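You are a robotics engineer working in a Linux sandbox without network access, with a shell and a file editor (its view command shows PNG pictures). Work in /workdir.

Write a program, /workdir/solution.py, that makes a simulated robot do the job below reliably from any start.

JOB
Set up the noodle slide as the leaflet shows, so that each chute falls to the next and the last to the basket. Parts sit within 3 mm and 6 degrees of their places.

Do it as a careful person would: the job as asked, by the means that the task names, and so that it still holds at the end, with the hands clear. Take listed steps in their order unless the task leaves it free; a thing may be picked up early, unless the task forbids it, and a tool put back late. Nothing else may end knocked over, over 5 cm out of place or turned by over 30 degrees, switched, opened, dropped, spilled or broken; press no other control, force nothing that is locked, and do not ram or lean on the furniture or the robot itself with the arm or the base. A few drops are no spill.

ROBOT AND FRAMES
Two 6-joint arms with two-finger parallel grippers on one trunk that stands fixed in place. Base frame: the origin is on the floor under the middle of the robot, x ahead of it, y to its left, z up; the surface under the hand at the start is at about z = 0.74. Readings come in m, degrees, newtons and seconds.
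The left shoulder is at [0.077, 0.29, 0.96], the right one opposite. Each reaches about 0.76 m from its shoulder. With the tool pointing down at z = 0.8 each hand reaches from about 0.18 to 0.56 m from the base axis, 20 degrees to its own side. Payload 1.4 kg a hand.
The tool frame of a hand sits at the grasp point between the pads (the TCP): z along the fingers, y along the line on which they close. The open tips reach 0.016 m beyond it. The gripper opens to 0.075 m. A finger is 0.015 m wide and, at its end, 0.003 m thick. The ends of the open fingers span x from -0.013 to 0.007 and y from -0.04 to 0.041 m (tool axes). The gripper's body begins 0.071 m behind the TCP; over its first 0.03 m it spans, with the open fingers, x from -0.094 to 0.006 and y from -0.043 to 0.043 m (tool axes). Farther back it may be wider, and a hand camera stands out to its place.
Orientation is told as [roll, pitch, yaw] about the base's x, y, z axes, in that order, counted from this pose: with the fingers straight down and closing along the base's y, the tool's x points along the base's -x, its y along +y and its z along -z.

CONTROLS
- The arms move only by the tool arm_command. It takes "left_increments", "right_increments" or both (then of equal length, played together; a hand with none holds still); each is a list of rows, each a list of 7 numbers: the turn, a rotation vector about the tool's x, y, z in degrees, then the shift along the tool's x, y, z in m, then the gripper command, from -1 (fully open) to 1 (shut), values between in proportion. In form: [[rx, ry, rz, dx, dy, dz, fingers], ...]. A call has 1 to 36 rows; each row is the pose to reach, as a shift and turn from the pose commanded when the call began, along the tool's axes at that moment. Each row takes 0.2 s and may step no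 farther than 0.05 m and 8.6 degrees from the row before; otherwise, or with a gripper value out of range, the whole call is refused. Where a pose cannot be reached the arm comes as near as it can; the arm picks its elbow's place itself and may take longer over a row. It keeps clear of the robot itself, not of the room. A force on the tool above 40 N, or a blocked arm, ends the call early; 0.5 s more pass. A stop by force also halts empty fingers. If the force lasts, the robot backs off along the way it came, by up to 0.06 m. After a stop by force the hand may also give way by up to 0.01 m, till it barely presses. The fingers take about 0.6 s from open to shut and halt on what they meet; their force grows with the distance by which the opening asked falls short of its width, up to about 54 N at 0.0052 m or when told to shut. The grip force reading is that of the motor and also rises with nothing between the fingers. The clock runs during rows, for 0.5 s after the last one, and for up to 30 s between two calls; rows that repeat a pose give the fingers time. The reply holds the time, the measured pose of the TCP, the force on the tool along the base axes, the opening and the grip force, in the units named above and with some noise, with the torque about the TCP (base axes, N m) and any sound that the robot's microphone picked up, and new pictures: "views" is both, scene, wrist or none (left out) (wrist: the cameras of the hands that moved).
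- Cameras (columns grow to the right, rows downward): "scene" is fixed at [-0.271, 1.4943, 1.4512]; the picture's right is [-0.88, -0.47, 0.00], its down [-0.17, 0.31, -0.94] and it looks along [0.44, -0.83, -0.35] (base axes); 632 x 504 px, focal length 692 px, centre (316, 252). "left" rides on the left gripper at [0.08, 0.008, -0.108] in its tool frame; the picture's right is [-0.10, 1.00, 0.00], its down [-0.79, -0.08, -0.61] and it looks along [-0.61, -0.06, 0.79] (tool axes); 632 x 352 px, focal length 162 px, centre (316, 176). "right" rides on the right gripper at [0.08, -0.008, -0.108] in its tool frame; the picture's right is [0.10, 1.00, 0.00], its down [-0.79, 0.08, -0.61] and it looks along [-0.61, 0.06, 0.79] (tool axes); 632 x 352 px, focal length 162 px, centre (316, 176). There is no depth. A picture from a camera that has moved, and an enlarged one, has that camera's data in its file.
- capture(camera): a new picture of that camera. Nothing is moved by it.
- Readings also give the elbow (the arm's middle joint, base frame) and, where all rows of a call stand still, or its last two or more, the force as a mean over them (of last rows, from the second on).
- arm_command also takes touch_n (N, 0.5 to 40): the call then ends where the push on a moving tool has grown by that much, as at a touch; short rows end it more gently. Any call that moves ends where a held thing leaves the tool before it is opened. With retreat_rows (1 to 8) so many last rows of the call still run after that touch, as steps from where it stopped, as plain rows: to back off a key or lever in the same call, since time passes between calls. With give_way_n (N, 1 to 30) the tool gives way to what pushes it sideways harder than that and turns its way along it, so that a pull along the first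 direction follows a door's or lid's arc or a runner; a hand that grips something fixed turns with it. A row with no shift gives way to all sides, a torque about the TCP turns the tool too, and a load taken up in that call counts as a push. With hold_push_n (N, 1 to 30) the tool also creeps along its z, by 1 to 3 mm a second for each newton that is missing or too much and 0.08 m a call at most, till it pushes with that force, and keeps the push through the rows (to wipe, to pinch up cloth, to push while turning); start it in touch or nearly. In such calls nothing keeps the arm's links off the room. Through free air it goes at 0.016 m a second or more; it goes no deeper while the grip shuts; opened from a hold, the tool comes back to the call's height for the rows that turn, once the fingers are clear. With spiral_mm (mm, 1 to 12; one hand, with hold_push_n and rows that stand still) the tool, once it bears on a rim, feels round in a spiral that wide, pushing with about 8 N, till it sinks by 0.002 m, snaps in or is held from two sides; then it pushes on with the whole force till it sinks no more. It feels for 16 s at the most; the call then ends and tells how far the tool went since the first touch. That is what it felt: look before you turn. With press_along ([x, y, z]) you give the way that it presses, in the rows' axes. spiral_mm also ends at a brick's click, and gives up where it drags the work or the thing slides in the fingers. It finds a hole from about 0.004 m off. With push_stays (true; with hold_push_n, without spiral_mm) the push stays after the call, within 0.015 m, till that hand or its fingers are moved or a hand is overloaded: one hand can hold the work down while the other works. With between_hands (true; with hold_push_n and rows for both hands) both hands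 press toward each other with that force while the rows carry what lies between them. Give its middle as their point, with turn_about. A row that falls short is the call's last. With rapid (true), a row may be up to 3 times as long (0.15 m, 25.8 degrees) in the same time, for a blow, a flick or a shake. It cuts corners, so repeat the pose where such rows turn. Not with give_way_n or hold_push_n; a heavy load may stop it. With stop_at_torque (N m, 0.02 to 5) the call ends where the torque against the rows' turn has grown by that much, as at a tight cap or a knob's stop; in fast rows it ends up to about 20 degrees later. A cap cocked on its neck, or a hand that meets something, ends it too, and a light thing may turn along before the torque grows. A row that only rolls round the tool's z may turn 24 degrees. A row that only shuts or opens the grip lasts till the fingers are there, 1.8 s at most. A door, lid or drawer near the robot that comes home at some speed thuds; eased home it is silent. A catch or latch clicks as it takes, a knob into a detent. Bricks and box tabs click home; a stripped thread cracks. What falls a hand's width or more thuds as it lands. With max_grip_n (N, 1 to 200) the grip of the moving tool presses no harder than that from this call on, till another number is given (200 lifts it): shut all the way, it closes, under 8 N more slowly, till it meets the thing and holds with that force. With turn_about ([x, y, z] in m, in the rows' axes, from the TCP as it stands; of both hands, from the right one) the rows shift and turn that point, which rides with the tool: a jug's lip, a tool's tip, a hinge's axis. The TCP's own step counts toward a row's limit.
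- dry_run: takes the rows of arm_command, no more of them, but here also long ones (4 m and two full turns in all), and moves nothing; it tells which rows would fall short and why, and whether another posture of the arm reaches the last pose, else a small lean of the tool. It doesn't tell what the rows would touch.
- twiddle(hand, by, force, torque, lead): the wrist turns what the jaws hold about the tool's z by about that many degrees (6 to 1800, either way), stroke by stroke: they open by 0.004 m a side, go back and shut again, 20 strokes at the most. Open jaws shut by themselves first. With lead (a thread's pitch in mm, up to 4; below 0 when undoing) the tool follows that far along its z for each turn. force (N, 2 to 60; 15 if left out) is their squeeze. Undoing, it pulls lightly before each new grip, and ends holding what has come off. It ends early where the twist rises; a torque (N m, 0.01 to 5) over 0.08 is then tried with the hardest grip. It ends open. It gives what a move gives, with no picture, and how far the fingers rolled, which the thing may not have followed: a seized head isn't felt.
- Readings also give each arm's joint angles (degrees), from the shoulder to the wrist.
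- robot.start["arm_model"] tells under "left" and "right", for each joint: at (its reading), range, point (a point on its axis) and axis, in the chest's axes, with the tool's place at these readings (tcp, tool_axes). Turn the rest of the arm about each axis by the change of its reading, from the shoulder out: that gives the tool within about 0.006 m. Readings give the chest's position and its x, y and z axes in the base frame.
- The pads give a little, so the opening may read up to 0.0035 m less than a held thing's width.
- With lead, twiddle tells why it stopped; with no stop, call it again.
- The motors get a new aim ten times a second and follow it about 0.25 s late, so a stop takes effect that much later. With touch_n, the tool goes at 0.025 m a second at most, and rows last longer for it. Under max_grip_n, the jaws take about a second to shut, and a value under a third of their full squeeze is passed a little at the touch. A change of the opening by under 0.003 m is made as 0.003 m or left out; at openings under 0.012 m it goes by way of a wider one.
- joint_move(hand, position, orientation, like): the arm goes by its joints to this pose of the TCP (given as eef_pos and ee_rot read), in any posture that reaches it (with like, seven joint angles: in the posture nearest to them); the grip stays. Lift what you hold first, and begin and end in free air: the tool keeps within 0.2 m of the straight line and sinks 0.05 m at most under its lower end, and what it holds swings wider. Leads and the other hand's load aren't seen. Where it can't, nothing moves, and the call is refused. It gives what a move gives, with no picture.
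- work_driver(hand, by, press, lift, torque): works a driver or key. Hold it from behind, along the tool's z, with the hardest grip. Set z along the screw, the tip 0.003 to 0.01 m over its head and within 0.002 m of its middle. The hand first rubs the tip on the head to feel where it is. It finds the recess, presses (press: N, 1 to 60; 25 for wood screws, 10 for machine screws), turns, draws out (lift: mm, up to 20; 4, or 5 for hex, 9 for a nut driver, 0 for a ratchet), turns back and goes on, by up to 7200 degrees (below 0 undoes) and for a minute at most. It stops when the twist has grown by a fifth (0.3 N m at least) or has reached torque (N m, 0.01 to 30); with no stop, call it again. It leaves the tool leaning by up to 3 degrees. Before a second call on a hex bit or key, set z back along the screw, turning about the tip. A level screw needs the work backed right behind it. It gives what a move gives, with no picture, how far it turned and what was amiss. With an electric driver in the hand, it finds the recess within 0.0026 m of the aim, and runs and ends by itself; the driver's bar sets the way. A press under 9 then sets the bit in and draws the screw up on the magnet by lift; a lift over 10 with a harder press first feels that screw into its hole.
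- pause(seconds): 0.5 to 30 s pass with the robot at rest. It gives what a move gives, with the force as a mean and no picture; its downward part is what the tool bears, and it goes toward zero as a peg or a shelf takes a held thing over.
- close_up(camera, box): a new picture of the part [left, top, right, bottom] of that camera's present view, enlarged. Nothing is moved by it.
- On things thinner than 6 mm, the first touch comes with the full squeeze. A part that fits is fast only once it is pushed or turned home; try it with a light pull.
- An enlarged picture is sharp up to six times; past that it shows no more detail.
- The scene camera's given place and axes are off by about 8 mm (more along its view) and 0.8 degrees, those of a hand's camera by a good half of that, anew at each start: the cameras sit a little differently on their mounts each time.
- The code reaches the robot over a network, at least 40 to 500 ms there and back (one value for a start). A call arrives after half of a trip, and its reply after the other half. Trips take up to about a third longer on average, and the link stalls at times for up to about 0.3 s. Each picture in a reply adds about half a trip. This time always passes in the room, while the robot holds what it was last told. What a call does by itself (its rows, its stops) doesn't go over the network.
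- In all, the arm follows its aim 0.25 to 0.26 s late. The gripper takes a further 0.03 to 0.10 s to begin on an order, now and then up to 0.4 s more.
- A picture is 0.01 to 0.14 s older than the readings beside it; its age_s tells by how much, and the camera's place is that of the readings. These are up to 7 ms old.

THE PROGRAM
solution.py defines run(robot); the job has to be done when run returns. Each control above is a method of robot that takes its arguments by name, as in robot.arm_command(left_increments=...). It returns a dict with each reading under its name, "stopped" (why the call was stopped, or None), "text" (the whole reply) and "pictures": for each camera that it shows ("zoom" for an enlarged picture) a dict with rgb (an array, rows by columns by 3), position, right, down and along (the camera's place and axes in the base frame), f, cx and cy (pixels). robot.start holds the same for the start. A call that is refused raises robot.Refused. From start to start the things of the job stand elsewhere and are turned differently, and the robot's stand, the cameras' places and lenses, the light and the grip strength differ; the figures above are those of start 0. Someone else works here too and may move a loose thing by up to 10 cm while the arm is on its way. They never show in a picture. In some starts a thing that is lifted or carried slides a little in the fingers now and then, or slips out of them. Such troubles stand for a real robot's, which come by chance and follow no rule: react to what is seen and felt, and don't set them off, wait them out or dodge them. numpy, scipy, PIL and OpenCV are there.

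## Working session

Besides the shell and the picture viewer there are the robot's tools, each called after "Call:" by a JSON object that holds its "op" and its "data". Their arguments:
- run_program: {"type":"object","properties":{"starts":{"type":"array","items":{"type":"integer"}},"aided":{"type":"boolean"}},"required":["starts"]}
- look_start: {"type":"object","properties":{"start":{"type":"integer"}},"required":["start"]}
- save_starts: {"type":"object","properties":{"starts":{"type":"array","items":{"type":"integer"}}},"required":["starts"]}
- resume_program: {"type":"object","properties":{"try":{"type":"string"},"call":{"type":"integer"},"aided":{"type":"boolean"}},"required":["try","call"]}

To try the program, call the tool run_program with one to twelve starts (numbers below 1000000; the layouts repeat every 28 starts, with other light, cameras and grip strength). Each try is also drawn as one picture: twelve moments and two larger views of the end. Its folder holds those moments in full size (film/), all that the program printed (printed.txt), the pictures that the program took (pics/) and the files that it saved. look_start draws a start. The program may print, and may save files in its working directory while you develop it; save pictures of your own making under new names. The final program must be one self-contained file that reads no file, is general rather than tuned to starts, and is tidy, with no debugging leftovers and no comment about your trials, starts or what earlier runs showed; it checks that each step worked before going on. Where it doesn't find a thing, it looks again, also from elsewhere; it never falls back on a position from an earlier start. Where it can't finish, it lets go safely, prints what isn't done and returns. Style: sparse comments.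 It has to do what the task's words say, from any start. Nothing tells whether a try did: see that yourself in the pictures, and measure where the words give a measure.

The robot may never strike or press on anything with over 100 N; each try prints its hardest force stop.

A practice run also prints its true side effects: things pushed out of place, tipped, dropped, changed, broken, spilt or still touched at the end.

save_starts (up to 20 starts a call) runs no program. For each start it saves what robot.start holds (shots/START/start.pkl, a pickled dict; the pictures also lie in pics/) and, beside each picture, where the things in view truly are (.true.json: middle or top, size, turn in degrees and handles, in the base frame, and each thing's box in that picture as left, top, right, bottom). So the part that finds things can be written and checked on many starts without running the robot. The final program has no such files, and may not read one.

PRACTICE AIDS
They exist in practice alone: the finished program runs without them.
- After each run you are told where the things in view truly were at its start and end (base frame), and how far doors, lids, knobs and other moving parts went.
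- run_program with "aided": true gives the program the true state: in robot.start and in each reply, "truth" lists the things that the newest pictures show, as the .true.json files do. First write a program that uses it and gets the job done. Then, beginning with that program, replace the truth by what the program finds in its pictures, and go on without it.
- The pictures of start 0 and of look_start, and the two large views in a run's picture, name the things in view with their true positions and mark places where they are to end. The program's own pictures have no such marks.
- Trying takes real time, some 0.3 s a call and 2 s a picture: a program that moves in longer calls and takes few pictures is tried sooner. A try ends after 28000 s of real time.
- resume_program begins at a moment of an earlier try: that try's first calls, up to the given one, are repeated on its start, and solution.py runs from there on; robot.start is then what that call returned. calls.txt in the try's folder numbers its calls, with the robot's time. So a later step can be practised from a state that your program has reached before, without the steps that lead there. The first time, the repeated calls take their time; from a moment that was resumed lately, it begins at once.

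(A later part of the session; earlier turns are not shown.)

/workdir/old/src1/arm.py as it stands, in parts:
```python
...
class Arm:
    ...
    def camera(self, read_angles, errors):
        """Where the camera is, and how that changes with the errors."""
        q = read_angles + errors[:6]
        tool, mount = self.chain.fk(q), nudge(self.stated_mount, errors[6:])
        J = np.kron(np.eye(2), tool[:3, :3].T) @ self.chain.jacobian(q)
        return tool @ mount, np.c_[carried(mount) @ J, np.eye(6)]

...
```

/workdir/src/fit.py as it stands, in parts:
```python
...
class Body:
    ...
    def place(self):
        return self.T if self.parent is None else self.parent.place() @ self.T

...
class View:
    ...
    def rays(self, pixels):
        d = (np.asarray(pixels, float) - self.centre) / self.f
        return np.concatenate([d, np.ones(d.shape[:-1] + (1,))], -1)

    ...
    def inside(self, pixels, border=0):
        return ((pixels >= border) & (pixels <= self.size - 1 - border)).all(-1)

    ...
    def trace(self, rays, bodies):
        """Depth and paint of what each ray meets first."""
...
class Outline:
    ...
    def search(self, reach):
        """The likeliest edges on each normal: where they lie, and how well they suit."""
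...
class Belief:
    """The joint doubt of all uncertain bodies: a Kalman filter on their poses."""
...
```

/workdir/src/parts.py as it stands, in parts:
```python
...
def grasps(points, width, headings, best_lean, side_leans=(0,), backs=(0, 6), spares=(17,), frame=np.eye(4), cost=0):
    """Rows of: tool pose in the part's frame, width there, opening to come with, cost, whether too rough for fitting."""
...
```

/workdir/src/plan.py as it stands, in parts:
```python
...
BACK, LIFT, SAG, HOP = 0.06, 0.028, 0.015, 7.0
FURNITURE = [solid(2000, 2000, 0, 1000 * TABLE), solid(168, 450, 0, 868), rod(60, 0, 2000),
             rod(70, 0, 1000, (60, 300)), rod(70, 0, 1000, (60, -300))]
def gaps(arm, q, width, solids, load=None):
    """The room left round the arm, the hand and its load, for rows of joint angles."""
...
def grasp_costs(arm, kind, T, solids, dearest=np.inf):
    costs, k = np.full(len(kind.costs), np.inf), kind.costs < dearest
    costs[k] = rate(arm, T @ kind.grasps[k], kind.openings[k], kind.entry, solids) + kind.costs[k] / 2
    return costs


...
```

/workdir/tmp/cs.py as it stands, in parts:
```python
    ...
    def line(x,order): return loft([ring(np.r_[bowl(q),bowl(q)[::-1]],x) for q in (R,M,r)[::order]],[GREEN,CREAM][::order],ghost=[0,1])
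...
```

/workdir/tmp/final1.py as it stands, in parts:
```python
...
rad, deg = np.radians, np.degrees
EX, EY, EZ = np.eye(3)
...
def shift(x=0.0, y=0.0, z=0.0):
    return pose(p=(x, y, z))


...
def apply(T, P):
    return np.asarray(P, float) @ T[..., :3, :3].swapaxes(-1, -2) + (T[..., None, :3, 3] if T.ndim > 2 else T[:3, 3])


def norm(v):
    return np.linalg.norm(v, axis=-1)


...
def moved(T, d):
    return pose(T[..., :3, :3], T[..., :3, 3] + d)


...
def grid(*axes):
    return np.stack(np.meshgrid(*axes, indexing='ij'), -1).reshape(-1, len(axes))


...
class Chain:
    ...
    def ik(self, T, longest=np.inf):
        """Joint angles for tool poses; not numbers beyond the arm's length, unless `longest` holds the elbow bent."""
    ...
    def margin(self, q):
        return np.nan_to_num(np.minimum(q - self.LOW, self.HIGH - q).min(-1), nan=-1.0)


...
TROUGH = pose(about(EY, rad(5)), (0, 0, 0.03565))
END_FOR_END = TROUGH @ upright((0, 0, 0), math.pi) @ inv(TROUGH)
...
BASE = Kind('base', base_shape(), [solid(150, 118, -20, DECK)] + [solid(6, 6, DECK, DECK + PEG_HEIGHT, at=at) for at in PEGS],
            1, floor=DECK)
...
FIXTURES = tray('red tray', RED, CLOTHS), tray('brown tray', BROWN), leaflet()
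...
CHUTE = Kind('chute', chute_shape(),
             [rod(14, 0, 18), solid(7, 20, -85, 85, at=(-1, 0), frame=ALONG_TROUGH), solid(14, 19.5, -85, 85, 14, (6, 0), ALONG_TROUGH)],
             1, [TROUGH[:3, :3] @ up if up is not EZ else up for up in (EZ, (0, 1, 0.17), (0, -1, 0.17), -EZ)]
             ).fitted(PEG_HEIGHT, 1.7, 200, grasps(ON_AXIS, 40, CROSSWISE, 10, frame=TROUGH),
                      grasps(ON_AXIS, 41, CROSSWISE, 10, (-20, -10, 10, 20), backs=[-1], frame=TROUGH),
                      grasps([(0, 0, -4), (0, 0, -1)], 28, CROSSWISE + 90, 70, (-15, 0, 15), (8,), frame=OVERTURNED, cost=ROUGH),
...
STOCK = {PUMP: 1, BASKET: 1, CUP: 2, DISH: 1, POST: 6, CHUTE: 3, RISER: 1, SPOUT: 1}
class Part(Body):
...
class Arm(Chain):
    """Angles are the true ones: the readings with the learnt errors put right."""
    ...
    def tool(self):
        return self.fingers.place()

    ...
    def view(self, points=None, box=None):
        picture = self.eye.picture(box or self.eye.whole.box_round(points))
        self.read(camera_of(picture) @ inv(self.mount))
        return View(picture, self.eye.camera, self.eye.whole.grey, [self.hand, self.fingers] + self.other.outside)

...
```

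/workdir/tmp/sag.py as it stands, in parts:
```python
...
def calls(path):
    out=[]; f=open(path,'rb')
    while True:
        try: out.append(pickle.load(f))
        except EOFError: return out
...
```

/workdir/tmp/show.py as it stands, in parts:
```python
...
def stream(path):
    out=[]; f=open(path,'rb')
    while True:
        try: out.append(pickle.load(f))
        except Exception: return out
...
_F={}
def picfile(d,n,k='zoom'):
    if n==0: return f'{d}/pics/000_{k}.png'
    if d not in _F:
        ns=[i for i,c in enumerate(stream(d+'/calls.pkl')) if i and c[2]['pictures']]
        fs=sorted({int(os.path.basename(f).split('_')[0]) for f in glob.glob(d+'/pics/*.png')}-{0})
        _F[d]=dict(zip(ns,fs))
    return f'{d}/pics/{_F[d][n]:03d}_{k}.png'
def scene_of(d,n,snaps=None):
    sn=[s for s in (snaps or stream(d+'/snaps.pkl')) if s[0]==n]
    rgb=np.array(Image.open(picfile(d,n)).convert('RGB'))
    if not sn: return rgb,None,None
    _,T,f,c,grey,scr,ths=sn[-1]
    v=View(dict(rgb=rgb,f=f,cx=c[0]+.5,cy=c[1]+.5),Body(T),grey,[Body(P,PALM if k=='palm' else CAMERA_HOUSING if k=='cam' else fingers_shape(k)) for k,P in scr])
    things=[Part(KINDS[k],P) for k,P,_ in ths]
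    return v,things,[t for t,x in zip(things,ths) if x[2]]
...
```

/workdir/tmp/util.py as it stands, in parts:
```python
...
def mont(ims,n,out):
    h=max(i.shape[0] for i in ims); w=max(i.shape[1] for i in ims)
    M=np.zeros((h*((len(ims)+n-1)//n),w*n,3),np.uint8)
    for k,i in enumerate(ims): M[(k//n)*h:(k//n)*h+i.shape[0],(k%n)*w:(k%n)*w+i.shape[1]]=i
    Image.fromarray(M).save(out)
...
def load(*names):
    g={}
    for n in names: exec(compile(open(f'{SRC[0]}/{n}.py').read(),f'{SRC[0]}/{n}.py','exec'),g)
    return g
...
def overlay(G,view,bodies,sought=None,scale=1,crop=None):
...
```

View /workdir/tmp/a.png

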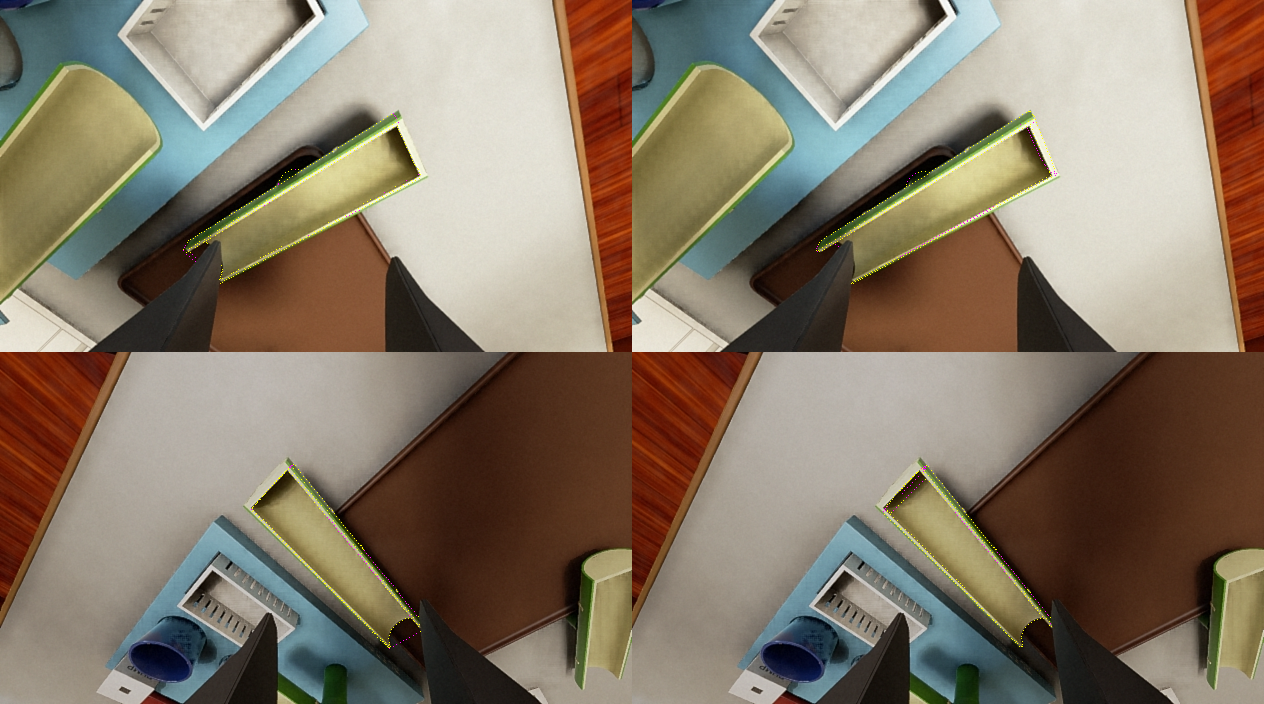

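```bash
cd /workdir && python3 - <<'EOF'
import re,glob
from collections import Counter
C=Counter()
for f in sorted(glob.glob('runs/0[234]*_start*/log.txt')):
    if int(f[5:8])<27: continue
    kind=None
    for l in open(f):
        if ' aim ' in l: kind='chute' if 'chute' in l else None; aim=l
        if kind and ' inspect ' in l:
            m=re.search(r'inspect (\S+) \d+ \[([^\]]*)\] \(([^)]*)\) ERR\(([^)]*)\)',l)
            if not m: continue
            d=[float(x) for x in m.group(2).split()]; e=m.group(4).split()
            flip=max(map(abs,d[3:]))>120; wrong=abs(float(e[3][1:]))>90
            C[flip,wrong]+=1
            if flip or wrong: print(f[5:-8],l.split()[0],'flip' if flip else 'keep','WRONG' if wrong else 'right',m.group(1),m.group(3),m.group(4))
print(C)
EOF
```

```text
027_start12 [420 flip WRONG 0.52 437 275 746 y89 t2 -3 -48 1 y175 t2/0
031_start37 [549 flip WRONG 0.19 598 374 748 y-75 t23 5 3 1 y-177 t23/0
031_start37 [705 flip right 0.88 471 269 750 y-93 t18 -4 -1 1 y0 t18/18
032_start65 [539 flip right 0.8 426 356 746 y-90 t1 -6 -0 1 y-0 t1/0
033_start87 [514 flip WRONG 0.47 598 276 745 y90 t1 13 -86 1 y174 t1/0
036_start174 [827 flip WRONG 0.87 367 141 746 y-135 t11 -1 4 1 y-180 t11/0
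036_start174 [1021 flip right 0.82 373 145 744 y46 t2 -3 -0 -1 y-0 t2/0
041_start18 [684 flip WRONG 0.87 374 84 740 y177 t2 3 4 -5 y177 t2/0
041_start18 [998 keep WRONG 0.8 374 80 738 y180 t7 -0 -1 -7 y-179 t7/0
Counter({(False, False): 237, (True, True): 5, (True, False): 3, (False, True): 1})
```

```bash
cd /workdir && sed -n '/^class View/,/^class Outline/p' src/fit.py; cd tmp && cat > tw2.py <<'EOF'
from show import *
G=load('kin','shape','colour','fit','parts','arm','seek'); globals().update(G)
import show; show.__dict__.update(G); show.KINDS={k.name:k for k in (*STOCK,*FIXTURES,BASE)}
def dam_shows(view, things, chute):
    def tints(xs, section, bodies):
        X = apply(inv(view.camera.place()) @ chute.place() @ TROUGH, np.array([(x, *s) for x in xs for s in section]))
        pixels = view.pixels(X)
        seen = view.inside(pixels, 2) & (X[:, 2] > 0.03)
        depth = view.trace(view.rays(pixels[seen]), bodies)[0] - X[seen, 2] if seen.any() else np.zeros(0)
        light = np.log(8 + view.smooth[tuple(np.round(pixels[seen]).astype(int).T[::-1])].reshape(-1, 3))
        return light - light.mean(1, keepdims=True), depth
    a = rad(np.arange(200, 341, 20))
    own, depth = tints(np.linspace(-0.07, 0.07, 15), 0.017 * np.c_[np.cos(a), np.sin(a)], things)
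    own = own[np.abs(depth) < 0.002]
    if len(own) < 15: return 0, 0
    section = np.array([s for s in grid(*[np.linspace(-0.014, 0.014, 11)] * 2) if norm(s) < 0.0145 and s[1] < 0.004])
    signs = []
    twin = Part(CHUTE, chute.place() @ END_FOR_END)
    for x, open_one in (-0.085, twin), (0.085, chute):
        tint, depth = tints([x], section, [open_one] + [t for t in things if t is not chute])
        tint = tint[depth > 0.02] if False else tint[depth > 0.002]
        X = apply(inv(view.camera.place()) @ chute.place() @ TROUGH, np.array([(x, 0, 0)]))
        C = apply(inv(chute.place() @ TROUGH), view.camera.place()[:3, 3]); inward = (x - C[0]) * np.sign(x) / norm(C - (x, 0, 0))
        signs.append((round(float(np.median(norm(tint - np.median(own, 0)))), 2), len(tint), round(float(inward), 2)) if len(tint) > 10 and inward > 0 else None)
    return signs
if __name__=='__main__':
  rows=[]
  for r in sys.argv[1:]:
   for d in sorted(glob.glob(f'/workdir/runs/{r}_start*')):
    snaps=stream(d+'/snaps.pkl'); picfile(d,min(s[0] for s in snaps if s[0])); kind=None
    for l in open(d+'/log.txt'):
        w=l.split()
        if len(w)<5: continue
        if w[3] in('aim','PICK'): kind='chute' in l
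        if kind and w[3] in('inspect','close','gripped'):
            n=int(w[0][1:]); n=max(k for k in _F[d] if k<=n) if False else max(k for k in show._F[d] if k<=n)
            import re
            m=re.search(r'ERR\(\S+ \S+ \S+ y(\S+)',l); wrong=abs(float(m.group(1)))>90 if m else wrong
            v,things,sought=scene_of(d,n,snaps)
            if things is None: continue
            p=[t for t in sought if t.kind is CHUTE]
            if p: rows.append((d.split('/')[-1],n,w[3],wrong,float(w[4]),dam_shows(v,things,p[0])))
  pickle.dump(rows,open('tw2.pkl','wb'))
EOF
time python3 tw2.py 032 035 036 041; python3 - <<'EOF'
import pickle,numpy as np
R=pickle.load(open('/workdir/tmp/tw2.pkl','rb')); print(len(R))
for st in ('inspect','close','gripped'):
  cl=[];op=[];none=0
  for r in R:
    if r[2]!=st or r[4]<0.6: continue
    s=r[5][::-1] if r[3] else r[5]
    if s[0]: cl.append((*s[0],r[0],r[1]))
    if s[1]: op.append((*s[1],r[0],r[1]))
    none+=not(s[0] or s[1])
  print(st,len(cl),len(op),'none',none)
  for th in (0,0.2):
    c=[x for x in cl if x[2]>th]; o=[x for x in op if x[2]>th]
    print(' closed',len(c),np.percentile([x[0] for x in c],[50,90,97,100]).round(2),' open',len(o),np.percentile([x[0] for x in o],[0,3,10,50]).round(2))
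  print('  ',sorted(cl)[-3:],sorted(op)[:3])
EOF
```

```text
class View:
    """A picture taken by a camera, which is a body; `screen` holds what of the robot may be in the way."""

    def __init__(self, picture, camera, grey, screen=()):
        self.rgb, self.camera, self.grey, self.screen = picture['rgb'], camera, grey, list(screen)
        self.f, self.centre = picture['f'], np.array([picture['cx'], picture['cy']]) - 0.5
        self.size = np.array(self.rgb.shape[1::-1])
        self.n = picture.get('n')  #DBG
        self.smooth = cv2.GaussianBlur(self.rgb.astype(np.float32), (0, 0), 0.7)

    def pixels(self, X):
        return self.centre + self.f * X[..., :2] / np.maximum(X[..., 2:], 1e-3)

    def project(self, P):
        return self.pixels(apply(inv(self.camera.place()), P))

    def rays(self, pixels):
        d = (np.asarray(pixels, float) - self.centre) / self.f
        return np.concatenate([d, np.ones(d.shape[:-1] + (1,))], -1)

    def on_level(self, pixels, z):
        T = self.camera.place()
        d = self.rays(pixels) @ T[:3, :3].T
        return T[:3, 3] + d * ((z - T[2, 3]) / np.minimum(d[..., 2:], -1e-6))

    def inside(self, pixels, border=0):
        return ((pixels >= border) & (pixels <= self.size - 1 - border)).all(-1)

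    def box_round(self, points):
        """The smallest sharp part of the view that holds the points."""
        p = np.clip(self.project(points), 0, self.size)
        half = self.size / 2 * np.clip((np.ptp(p, axis=0) / self.size).max(), 1 / 6, 1)
        middle = np.clip((p.min(0) + p.max(0)) / 2, half, self.size - half)
        return [int(round(v)) for v in (*(middle - half), *(middle + half))]

    def trace(self, rays, bodies):
        """Depth and paint of what each ray meets first."""
        depth, paint = np.full(len(rays), np.inf), np.zeros(len(rays), int)
        camera = self.camera.place()
        for body in list(bodies) + self.screen:
            D = inv(body.place()) @ camera
            local = rays @ D[:3, :3].T
            step = 1 / np.where(np.abs(local) < 1e-9, 1e-9, local)
            a, b = (body.shape.low - D[:3, 3]) * step, (body.shape.high - D[:3, 3]) * step
            near = np.flatnonzero(np.maximum(np.minimum(a, b).max(1), 0) <= np.maximum(a, b).min(1))
            for i in np.array_split(near, len(near) // 4000 + 1) if len(near) else ():
                d, tri = cast(D[:3, 3], local[i], body.shape.tris)
                wins = d < depth[i]
                depth[i[wins]], paint[i[wins]] = d[wins], body.shape.paint[tri[wins]]
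        return depth, paint


class Outline:
356
inspect 100 107 none 4
 closed 100 [0.14 0.27 0.34 0.41]  open 106 [0.07 0.16 0.21 0.36]
 closed 79 [0.15 0.29 0.34 0.41]  open 98 [0.17 0.21 0.24 0.36]
   [(0.34, 61, 0.74, '036_start174', 725), (0.35, 61, 0.64, '032_start59', 719), (0.41, 58, 0.7, '036_start178', 1035)] [(0.06, 61, 0.0, '036_start176', 646), (0.07, 61, 0.03, '035_start151', 676), (0.08, 61, 0.02, '035_start148', 623)]
close 68 58 none 5
 closed 68 [0.12 0.23 0.28 0.41]  open 56 [0.14 0.18 0.19 0.38]
 closed 64 [0.12 0.23 0.29 0.41]  open 53 [0.14 0.18 0.19 0.38]
   [(0.28, 60, 0.47, '032_start61', 623), (0.37, 60, 0.51, '035_start140', 661), (0.41, 60, 0.55, '032_start56', 643)] [(0.12, 61, 0.0, '041_start23', 898), (0.14, 60, 0.27, '032_start56', 643), (0.18, 60, 0.29, '035_start140', 661)]
gripped 60 45 none 19
 closed 60 [0.08 0.18 0.29 0.37]  open 45 [0.15 0.17 0.22 0.62]
 closed 58 [0.08 0.14 0.29 0.37]  open 40 [0.15 0.16 0.24 0.68]
   [(0.28, 54, 0.52, '036_start173', 648), (0.33, 61, 0.21, '035_start141', 672), (0.37, 60, 0.57, '032_start56', 647)] [(0.15, 61, 0.53, '035_start140', 665), (0.16, 61, 1.0, '036_start174', 1028), (0.18, 61, 0.98, '036_start170', 947)]
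real	0m12.647s
user	0m12.173s
sys	0m0.600s
```

```bash
cd /workdir/tmp && sed -i 's/signs.append((round(float(np.median(norm(tint - np.median(own, 0)))), 2),/signs.append((np.median(tint - np.median(own, 0),0) @ [[1,0],[-1,1],[0,-1]],/' tw2.py && python3 tw2.py 027 031 032 033 035 036 041; python3 - <<'EOF'
import pickle,numpy as np,cv2
R=pickle.load(open('/workdir/tmp/tw2.pkl','rb')); im=np.full((700,900,3),255,np.uint8)
def P(f): return int(300+f[0]*600),int(350-f[1]*600)
for k in np.arange(-0.5,0.9,0.1): cv2.line(im,P((k,-1)),P((k,1)),(0,0,0) if abs(k)<1e-6 else (220,220,220)); cv2.line(im,P((-1,k)),P((1,k)),(0,0,0) if abs(k)<1e-6 else (220,220,220))
for r in R:
    if r[2]=='gripped' or r[4]<0.6 or r[5]==(0,0): continue
    s=r[5][::-1] if r[3] else r[5]
    for e,c in zip(s,((0,0,255),(255,0,0))):
        if e and e[2]>0.1: cv2.circle(im,P(e[0]),3,c,-1 if r[2]=='close' else 1)
cv2.imwrite('/workdir/tmp/a.png',im)
EOF
```

```text
(no output)
```

View /workdir/tmp/a.png

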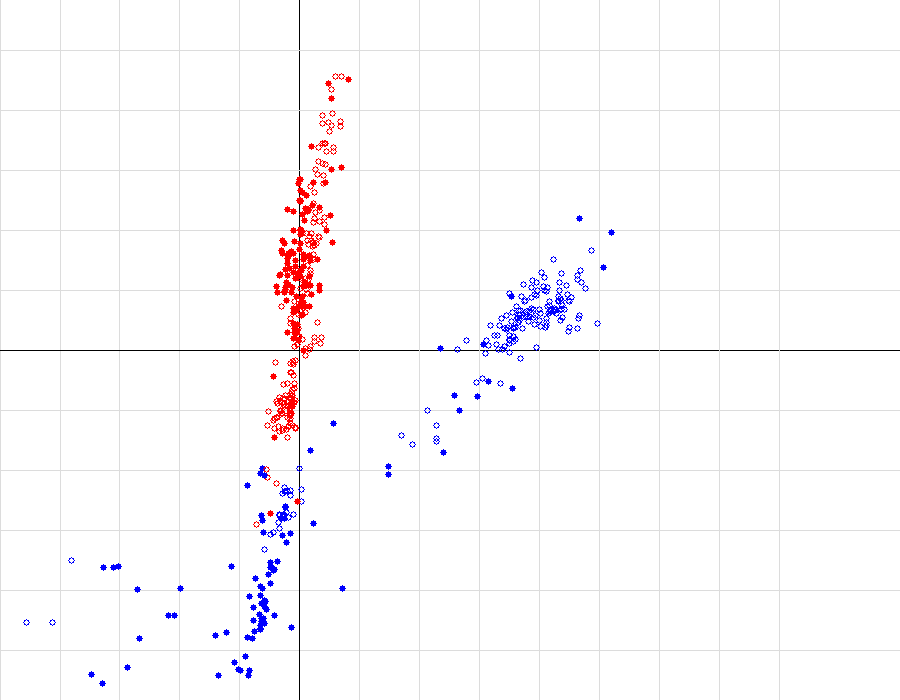

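```bash
cd /workdir/tmp && python3 - <<'EOF'
from show import *
R=pickle.load(open('/workdir/tmp/tw2.pkl','rb')); ims=[]
for r in R:
    if r[2]=='gripped' or r[4]<0.6 or r[5]==(0,0): continue
    s=r[5][::-1] if r[3] else r[5]
    if s[0] and s[0][2]>0.1 and s[0][0][1]<-0.16 or s[1] and s[1][2]>0.1 and s[1][0][1]>-0.18 and s[1][0][0]<0.12:
        print(r[:5],[e and (e[0].round(2),*e[1:]) for e in s])
        d='/workdir/runs/'+r[0]; v,th,so=scene_of(d,r[1]); ims.append(cv2.resize(overlay(G,v,th,so),(474,264)))
mont(ims,3,'/workdir/tmp/a.png')
EOF
```

```text
('032_start56', 641, 'inspect', False, 0.99) [(array([-0.05, -0.21]), 58, 0.12), (array([ 0.17, -0.14]), 48, 0.53)]
('032_start56', 643, 'close', False, 0.95) [(array([0.08, 0.45]), 60, 0.55), (array([ 0.06, -0.12]), 60, 0.27)]
('035_start140', 659, 'inspect', False, 0.96) [(array([-0.04, -0.22]), 58, 0.11), (array([ 0.19, -0.16]), 50, 0.53)]
('035_start140', 661, 'close', False, 0.96) [(array([0.05, 0.42]), 60, 0.51), (array([ 0.02, -0.17]), 60, 0.29)]
('035_start141', 668, 'close', False, 0.89) [(array([-0.  , -0.25]), 61, 0.18), (array([ 0.27, -0.1 ]), 61, 0.61)]
('035_start147', 528, 'inspect', False, 0.97) [(array([-0.06, -0.2 ]), 47, 0.16), (array([-0.02, -0.24]), 47, 0.52)]
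('041_start18', 684, 'inspect', True, 0.87) [(array([-0.07, -0.29]), 58, 0.12), (array([0.46, 0.12]), 19, 0.52)]
('041_start18', 686, 'close', True, 0.73) [(array([-0.05, -0.27]), 61, 0.15), (array([0.51, 0.14]), 61, 0.63)]
```

View /workdir/tmp/a.png

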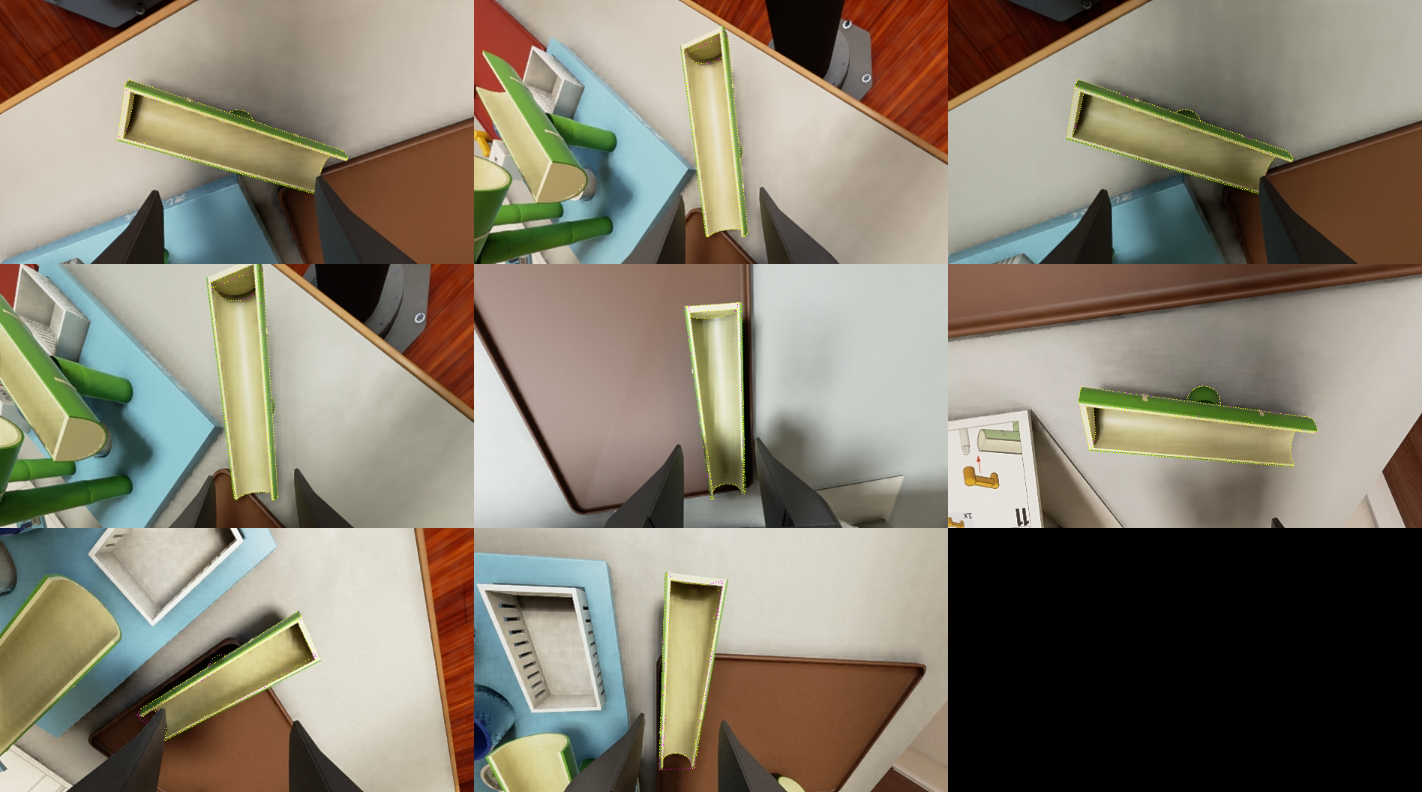

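```bash
cd /workdir/tmp && grep -n "lookalikes(" ../src/*.py | cut -c1-120; sed -n '/^def grasps/,/^class Kind/p' ../src/parts.py | head -30; cat > pq.py <<'EOF'
from util import *
G=load('kin','shape','colour','fit','parts','arm','seek','plan'); globals().update(G); G['say']=print
KINDS={k.name:k for k in (*STOCK,*FIXTURES,BASE)}
class R: pass
def world(d,n):
    K=pickle.load(open(f'/workdir/runs/{d}/kept.pkl','rb'))['plan']; k=[k for k in K if k['n']<=n][-1]
    r=R(); r.start=pickle.load(open('/workdir/shots/0/start.pkl','rb')); B=Belief(); arms=[Arm(r,sd,B) for sd in ('left','right')]
    things=[Part(KINDS[a],T) for a,T,_ in k['things']]; parts=[t for t,x in zip(things,k['things']) if x[2]]
    return arms,things,parts,k['slot']
def why(arm,tool,opening,entry,solids):
    tools=tool[None]; ways = [tools, moved(tools, 0.006 * EZ), moved(tools, (entry + LIFT) * EZ), tools @ shift(z=-BACK / 2), tools @ shift(z=-BACK)]
    q=arm.ik(np.stack(ways,1))[0]; return 'q',deg(q[0]).round(),'margin',deg(arm.margin(q)).round(),'gap',(1000*gaps(arm,q,opening,solids)).round(),'q3',deg(q[:,2].min()).round()
if __name__=='__main__':
    arms,things,parts,slot=world('041_start27',700); part=parts[0]; kind=part.kind
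    solids=FURNITURE+[b for t in things if t is not part for b in t.solids()]
    print(deg(arms[0].LOW),deg(arms[0].HIGH))
    for arm in arms:
        c=grasp_costs(arm,kind,slot,solids); print(arm.side,np.isfinite(c).sum())
        for g in np.argsort(c)[:7]:
            if np.isfinite(c[g]): T=slot@kind.grasps[g]; print(round(c[g],1),kind.costs[g].round(1),(1000*kind.grasps[g][:3,3]).round(),T[:3,2].round(2),*why(arm,T,kind.openings[g],kind.entry,solids))
EOF
python3 pq.py; cd ..; python3 - <<'EOF'
L=[l.split() for l in open('runs/038_start27/calls.txt')]
t=0;out=[]
for n,s,_,k in L:
    out.append('P' if k=='close_up' else '%.0f'%(float(s)-t)); t=float(s)
s=' '.join(out[777:1400]).replace(' P ','P')
import re
print(re.sub(r'((?:[^P]*P){4})',r'\1\n',s)[:2400])
EOF
```

```text
../src/job.py:331:        flips, others = inv(pump.T) @ lookalikes(pump), [thing for thing in self.things if thing is no
../src/job.py:354:        before, starts, view = part.T, lookalikes(part), arm.view(part.corners(0.03))
../src/seek.py:160:def lookalikes(part):
def grasps(points, width, headings, best_lean, side_leans=(0,), backs=(0, 6), spares=(17,), frame=np.eye(4), cost=0):
    """Rows of: tool pose in the part's frame, width there, opening to come with, cost, whether too rough for fitting."""
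    choices = grid(range(len(points)), range(len(backs)), range(len(spares)), headings, np.arange(-120, 121, 7.5), side_leans)
    (k, b, s), (heading, lean, side) = choices[:, :3].astype(int).T, choices[:, 3:].T
    tools = frame @ pose(hand_axes(rad(heading), rad(lean), rad(side)), np.array(points)[k] / 1000)
    tools = tools @ pose(p=np.outer(np.array(backs)[b], -EZ / 1000))
    total = cost + 0.3 * k + 0.7 * b + 2.5 * s + ((lean - best_lean) / 40) ** 2 + np.minimum((side / 20) ** 2, 1)
    return tools, np.full(len(k), width / 1000), np.minimum((width + np.array(spares)[s]) / 1000, OPEN), total, np.full(len(k), cost >= ROUGH)


class Kind:
[-148.  -88.  -70.  -88.  -88. -118.] [148. 118.  85.  88.  88. 118.]
left 16
1.8 3.4 [19. -0. 34.] [ 0.09 -0.96 -0.28] q [-14.  55. -35.  22.  65.  60.] margin [23. 23. 23. 21. 19.] gap [16. 18. 30. 30. 30.] q3 -43.0
2.1 3.1 [-1. -0. 35.] [ 0.09 -0.96 -0.28] q [-16.  56. -36.  19.  64.  57.] margin [24. 24. 24. 22. 20.] gap [ 8.  8. 19. 25. 30.] q3 -44.0
2.1 4.0 [39. -0. 32.] [ 0.09 -0.96 -0.28] q [-12.  55. -35.  25.  67.  63.] margin [21. 21. 21. 19. 17.] gap [23. 26. 30. 27. 30.] q3 -43.0
2.6 2.9 [19. -0. 34.] [ 0.13 -0.91 -0.39] q [-15.  56. -41.  32.  58.  64.] margin [29. 28. 18. 29. 27.] gap [15. 17. 30. 30. 30.] q3 -52.0
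2.7 3.5 [39. -0. 32.] [ 0.13 -0.91 -0.39] q [-13.  55. -40.  34.  59.  67.] margin [29. 29. 19. 27. 26.] gap [23. 26. 30. 30. 30.] q3 -51.0
3.0 2.6 [-1. -0. 35.] [ 0.13 -0.91 -0.39] q [-17.  57. -42.  31.  56.  61.] margin [28. 26. 16. 30. 28.] gap [13. 15. 30. 27. 30.] q3 -54.0
3.1 3.9 [19. -0. 34.] [ 0.04 -0.99 -0.16] q [-13.  56. -29.   5.  72.  51.] margin [16. 16. 16. 13. 11.] gap [17. 20. 21. 27. 28.] q3 -35.0
right 45
2.2 4.2 [-19.  -0.  37.] [ 0.13  0.94 -0.33] q [ 16.  53. -34.  21. -60. -58.] margin [28. 28. 28. 26. 24.] gap [18. 20. 30. 30. 30.] q3 -42.0
2.5 4.8 [-39.  -0.  39.] [ 0.13  0.94 -0.33] q [ 14.  52. -32.  23. -61. -60.] margin [27. 27. 27. 24. 23.] gap [28. 30. 30. 30. 30.] q3 -40.0
2.8 4.3 [-39.  -0.  39.] [ 0.17  0.88 -0.44] q [ 15.  52. -37.  33. -54. -64.] margin [33. 31. 22. 33. 31.] gap [28. 30. 30. 30. 30.] q3 -48.0
2.9 3.7 [-19.  -0.  37.] [ 0.17  0.88 -0.44] q [ 17.  54. -40.  31. -52. -61.] margin [30. 29. 19. 33. 32.] gap [17. 19. 30. 30. 30.] q3 -51.0
2.9 4.7 [-39.  -0.  39.] [ 0.07  0.97 -0.21] q [ 12.  56. -35.  17. -70. -47.] margin [18. 18. 18. 16. 14.] gap [30. 30. 30. 30. 30.] q3 -43.0
3.0 5.5 [-39.  -0.  39.] [ 0.09  0.97 -0.21] q [ 12.  52. -27.   9. -69. -54.] margin [19. 19. 19. 17. 14.] gap [28. 30. 30. 30. 30.] q3 -33.0
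3.5 7.0 [-82.   4.  51.] [ 0.79 -0.09 -0.61] q [ 28.  42. -27.  28.  27.  17.] margin [43. 41. 32. 47. 51.] gap [30. 30. 30. 30. 30.] q3 -38.0
18P17P2 2 2P2 2P
4 3 2 1 1 2 3 16P16P2 3 2P2 2P
4 3 1 1 1 2 3 15P15P2 2 2P2 2P
3 3 1 1 1 2 3 15P15P2 3 1 2P2 2P
4 3 1 1 1 2 3 15P15P2 3 1 2P2 2P
4 3 1 1 1 1 2 3 15P15P2 3 2P2 2P
4 3 1 1 1 2 3 14P16P2 3 2P2 2P
4 3 1 1 1 2 3 15P16P2 3 2P2 2P
4 3 1 1 1 2 3 15P16P2 3 1 2P2 2P
4 3 1 1 1 2 3 16P16P2 3 2P2 2P
3 3 1 1 1 2 3 14P15P2 3 2P2 2P
4 3 1 1 1 2 3 15P16P2 3 2P2 2P
4 3 1 1 1 2 3 16P18P2 3 2P2 2P
4 3 1 1 2 3 17P16P2 3 2P2 2P
4 3 1 1 1 2 3 16P17P2 3 2P2 2P
4 3 1 1 1 1 2 3 16P17P2 2 1 2P2 2P
4 3 1 1 1 2 3 17P18P2 2 2P2 2P
4 3 1 1 1 2 3 17P16P2 3 2P2 2P
3 3 1 1 1 2 3 16P19P2 3 2P2 2P
5 3 1 1 1 2 3 16P15P2 3 2P2 13 4P
4 3 1 1 1 2 3 4PP 4P2 3 2P
2 3P3 3 1 1 2 3 15PP 13P
2 3 2P2 4P3 3 1 1 1 2 3 19 1 5PP
 15P2 3 2P2 2P4 3 1 1 1 1 2 3 15P
P 15P2 3 2P2 2P
4 3 1 1 1 2 3 15PP 14P2 3 2P
2 2P5 3 1 1 1 2 3 16 7PP 17 5P
3 3 2P2 2P4 3 1 1 1 1 2 3 17 7PP
 19 6P2 3 2P2 2P4 3 1 1 1 1 3 17 7P
P 13P2 3 1 2P2 12 2P
4 3 1 1 1 2 3 35P17P2 3 2P2 2P
3 3 1 1 1 2 3 35P36P2 3 1 2P2 6P
4 3 1 2 1 1 2 3 6 8 1P7P2 3 1 2P2 9 2 1 2 2 1 3 3 5P
PPPP
10 3 3 3 3 3 3PPP6 1 2 1 3 7 10P
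6 3 2 1 1 1 2 3 15P15P2
```

```bash
cd /workdir && wc -l src/*.py && cat mk.sh && cat tmp/ed.py
```

```text
   176 src/arm.py
    40 src/colour.py
    54 src/dev.py
   328 src/fit.py
   678 src/job.py
   164 src/kin.py
   272 src/parts.py
   182 src/plan.py
   220 src/seek.py
   123 src/shape.py
    91 src/xa.py
    21 src/xp.py
    12 src/xq.py
  2361 total
#!/bin/sh
# mk.sh [final] : builds solution.py
cd /workdir/src
ALL="kin shape colour fit parts arm seek plan job"
if [ "$1" = final ]; then for n in $ALL; do cat $n.py; done | grep -v '#DBG' > ../solution.py
else for n in ${*:-$ALL} dev; do cat $n.py; done > ../solution.py; fi
def sub(f,a,b,n=1):
    s=open(f'/workdir/src/{f}.py').read(); assert s.count(a)>=1,(f,a); open(f'/workdir/src/{f}.py','w').write(s.replace(a,b) if n==0 else s.replace(a,b,n))
def between(f,a,b,new):
    s=open(f'/workdir/src/{f}.py').read(); i=s.index(a); j=s.index(b,i) if b else len(s); open(f'/workdir/src/{f}.py','w').write(s[:i]+new+s[j:])
```

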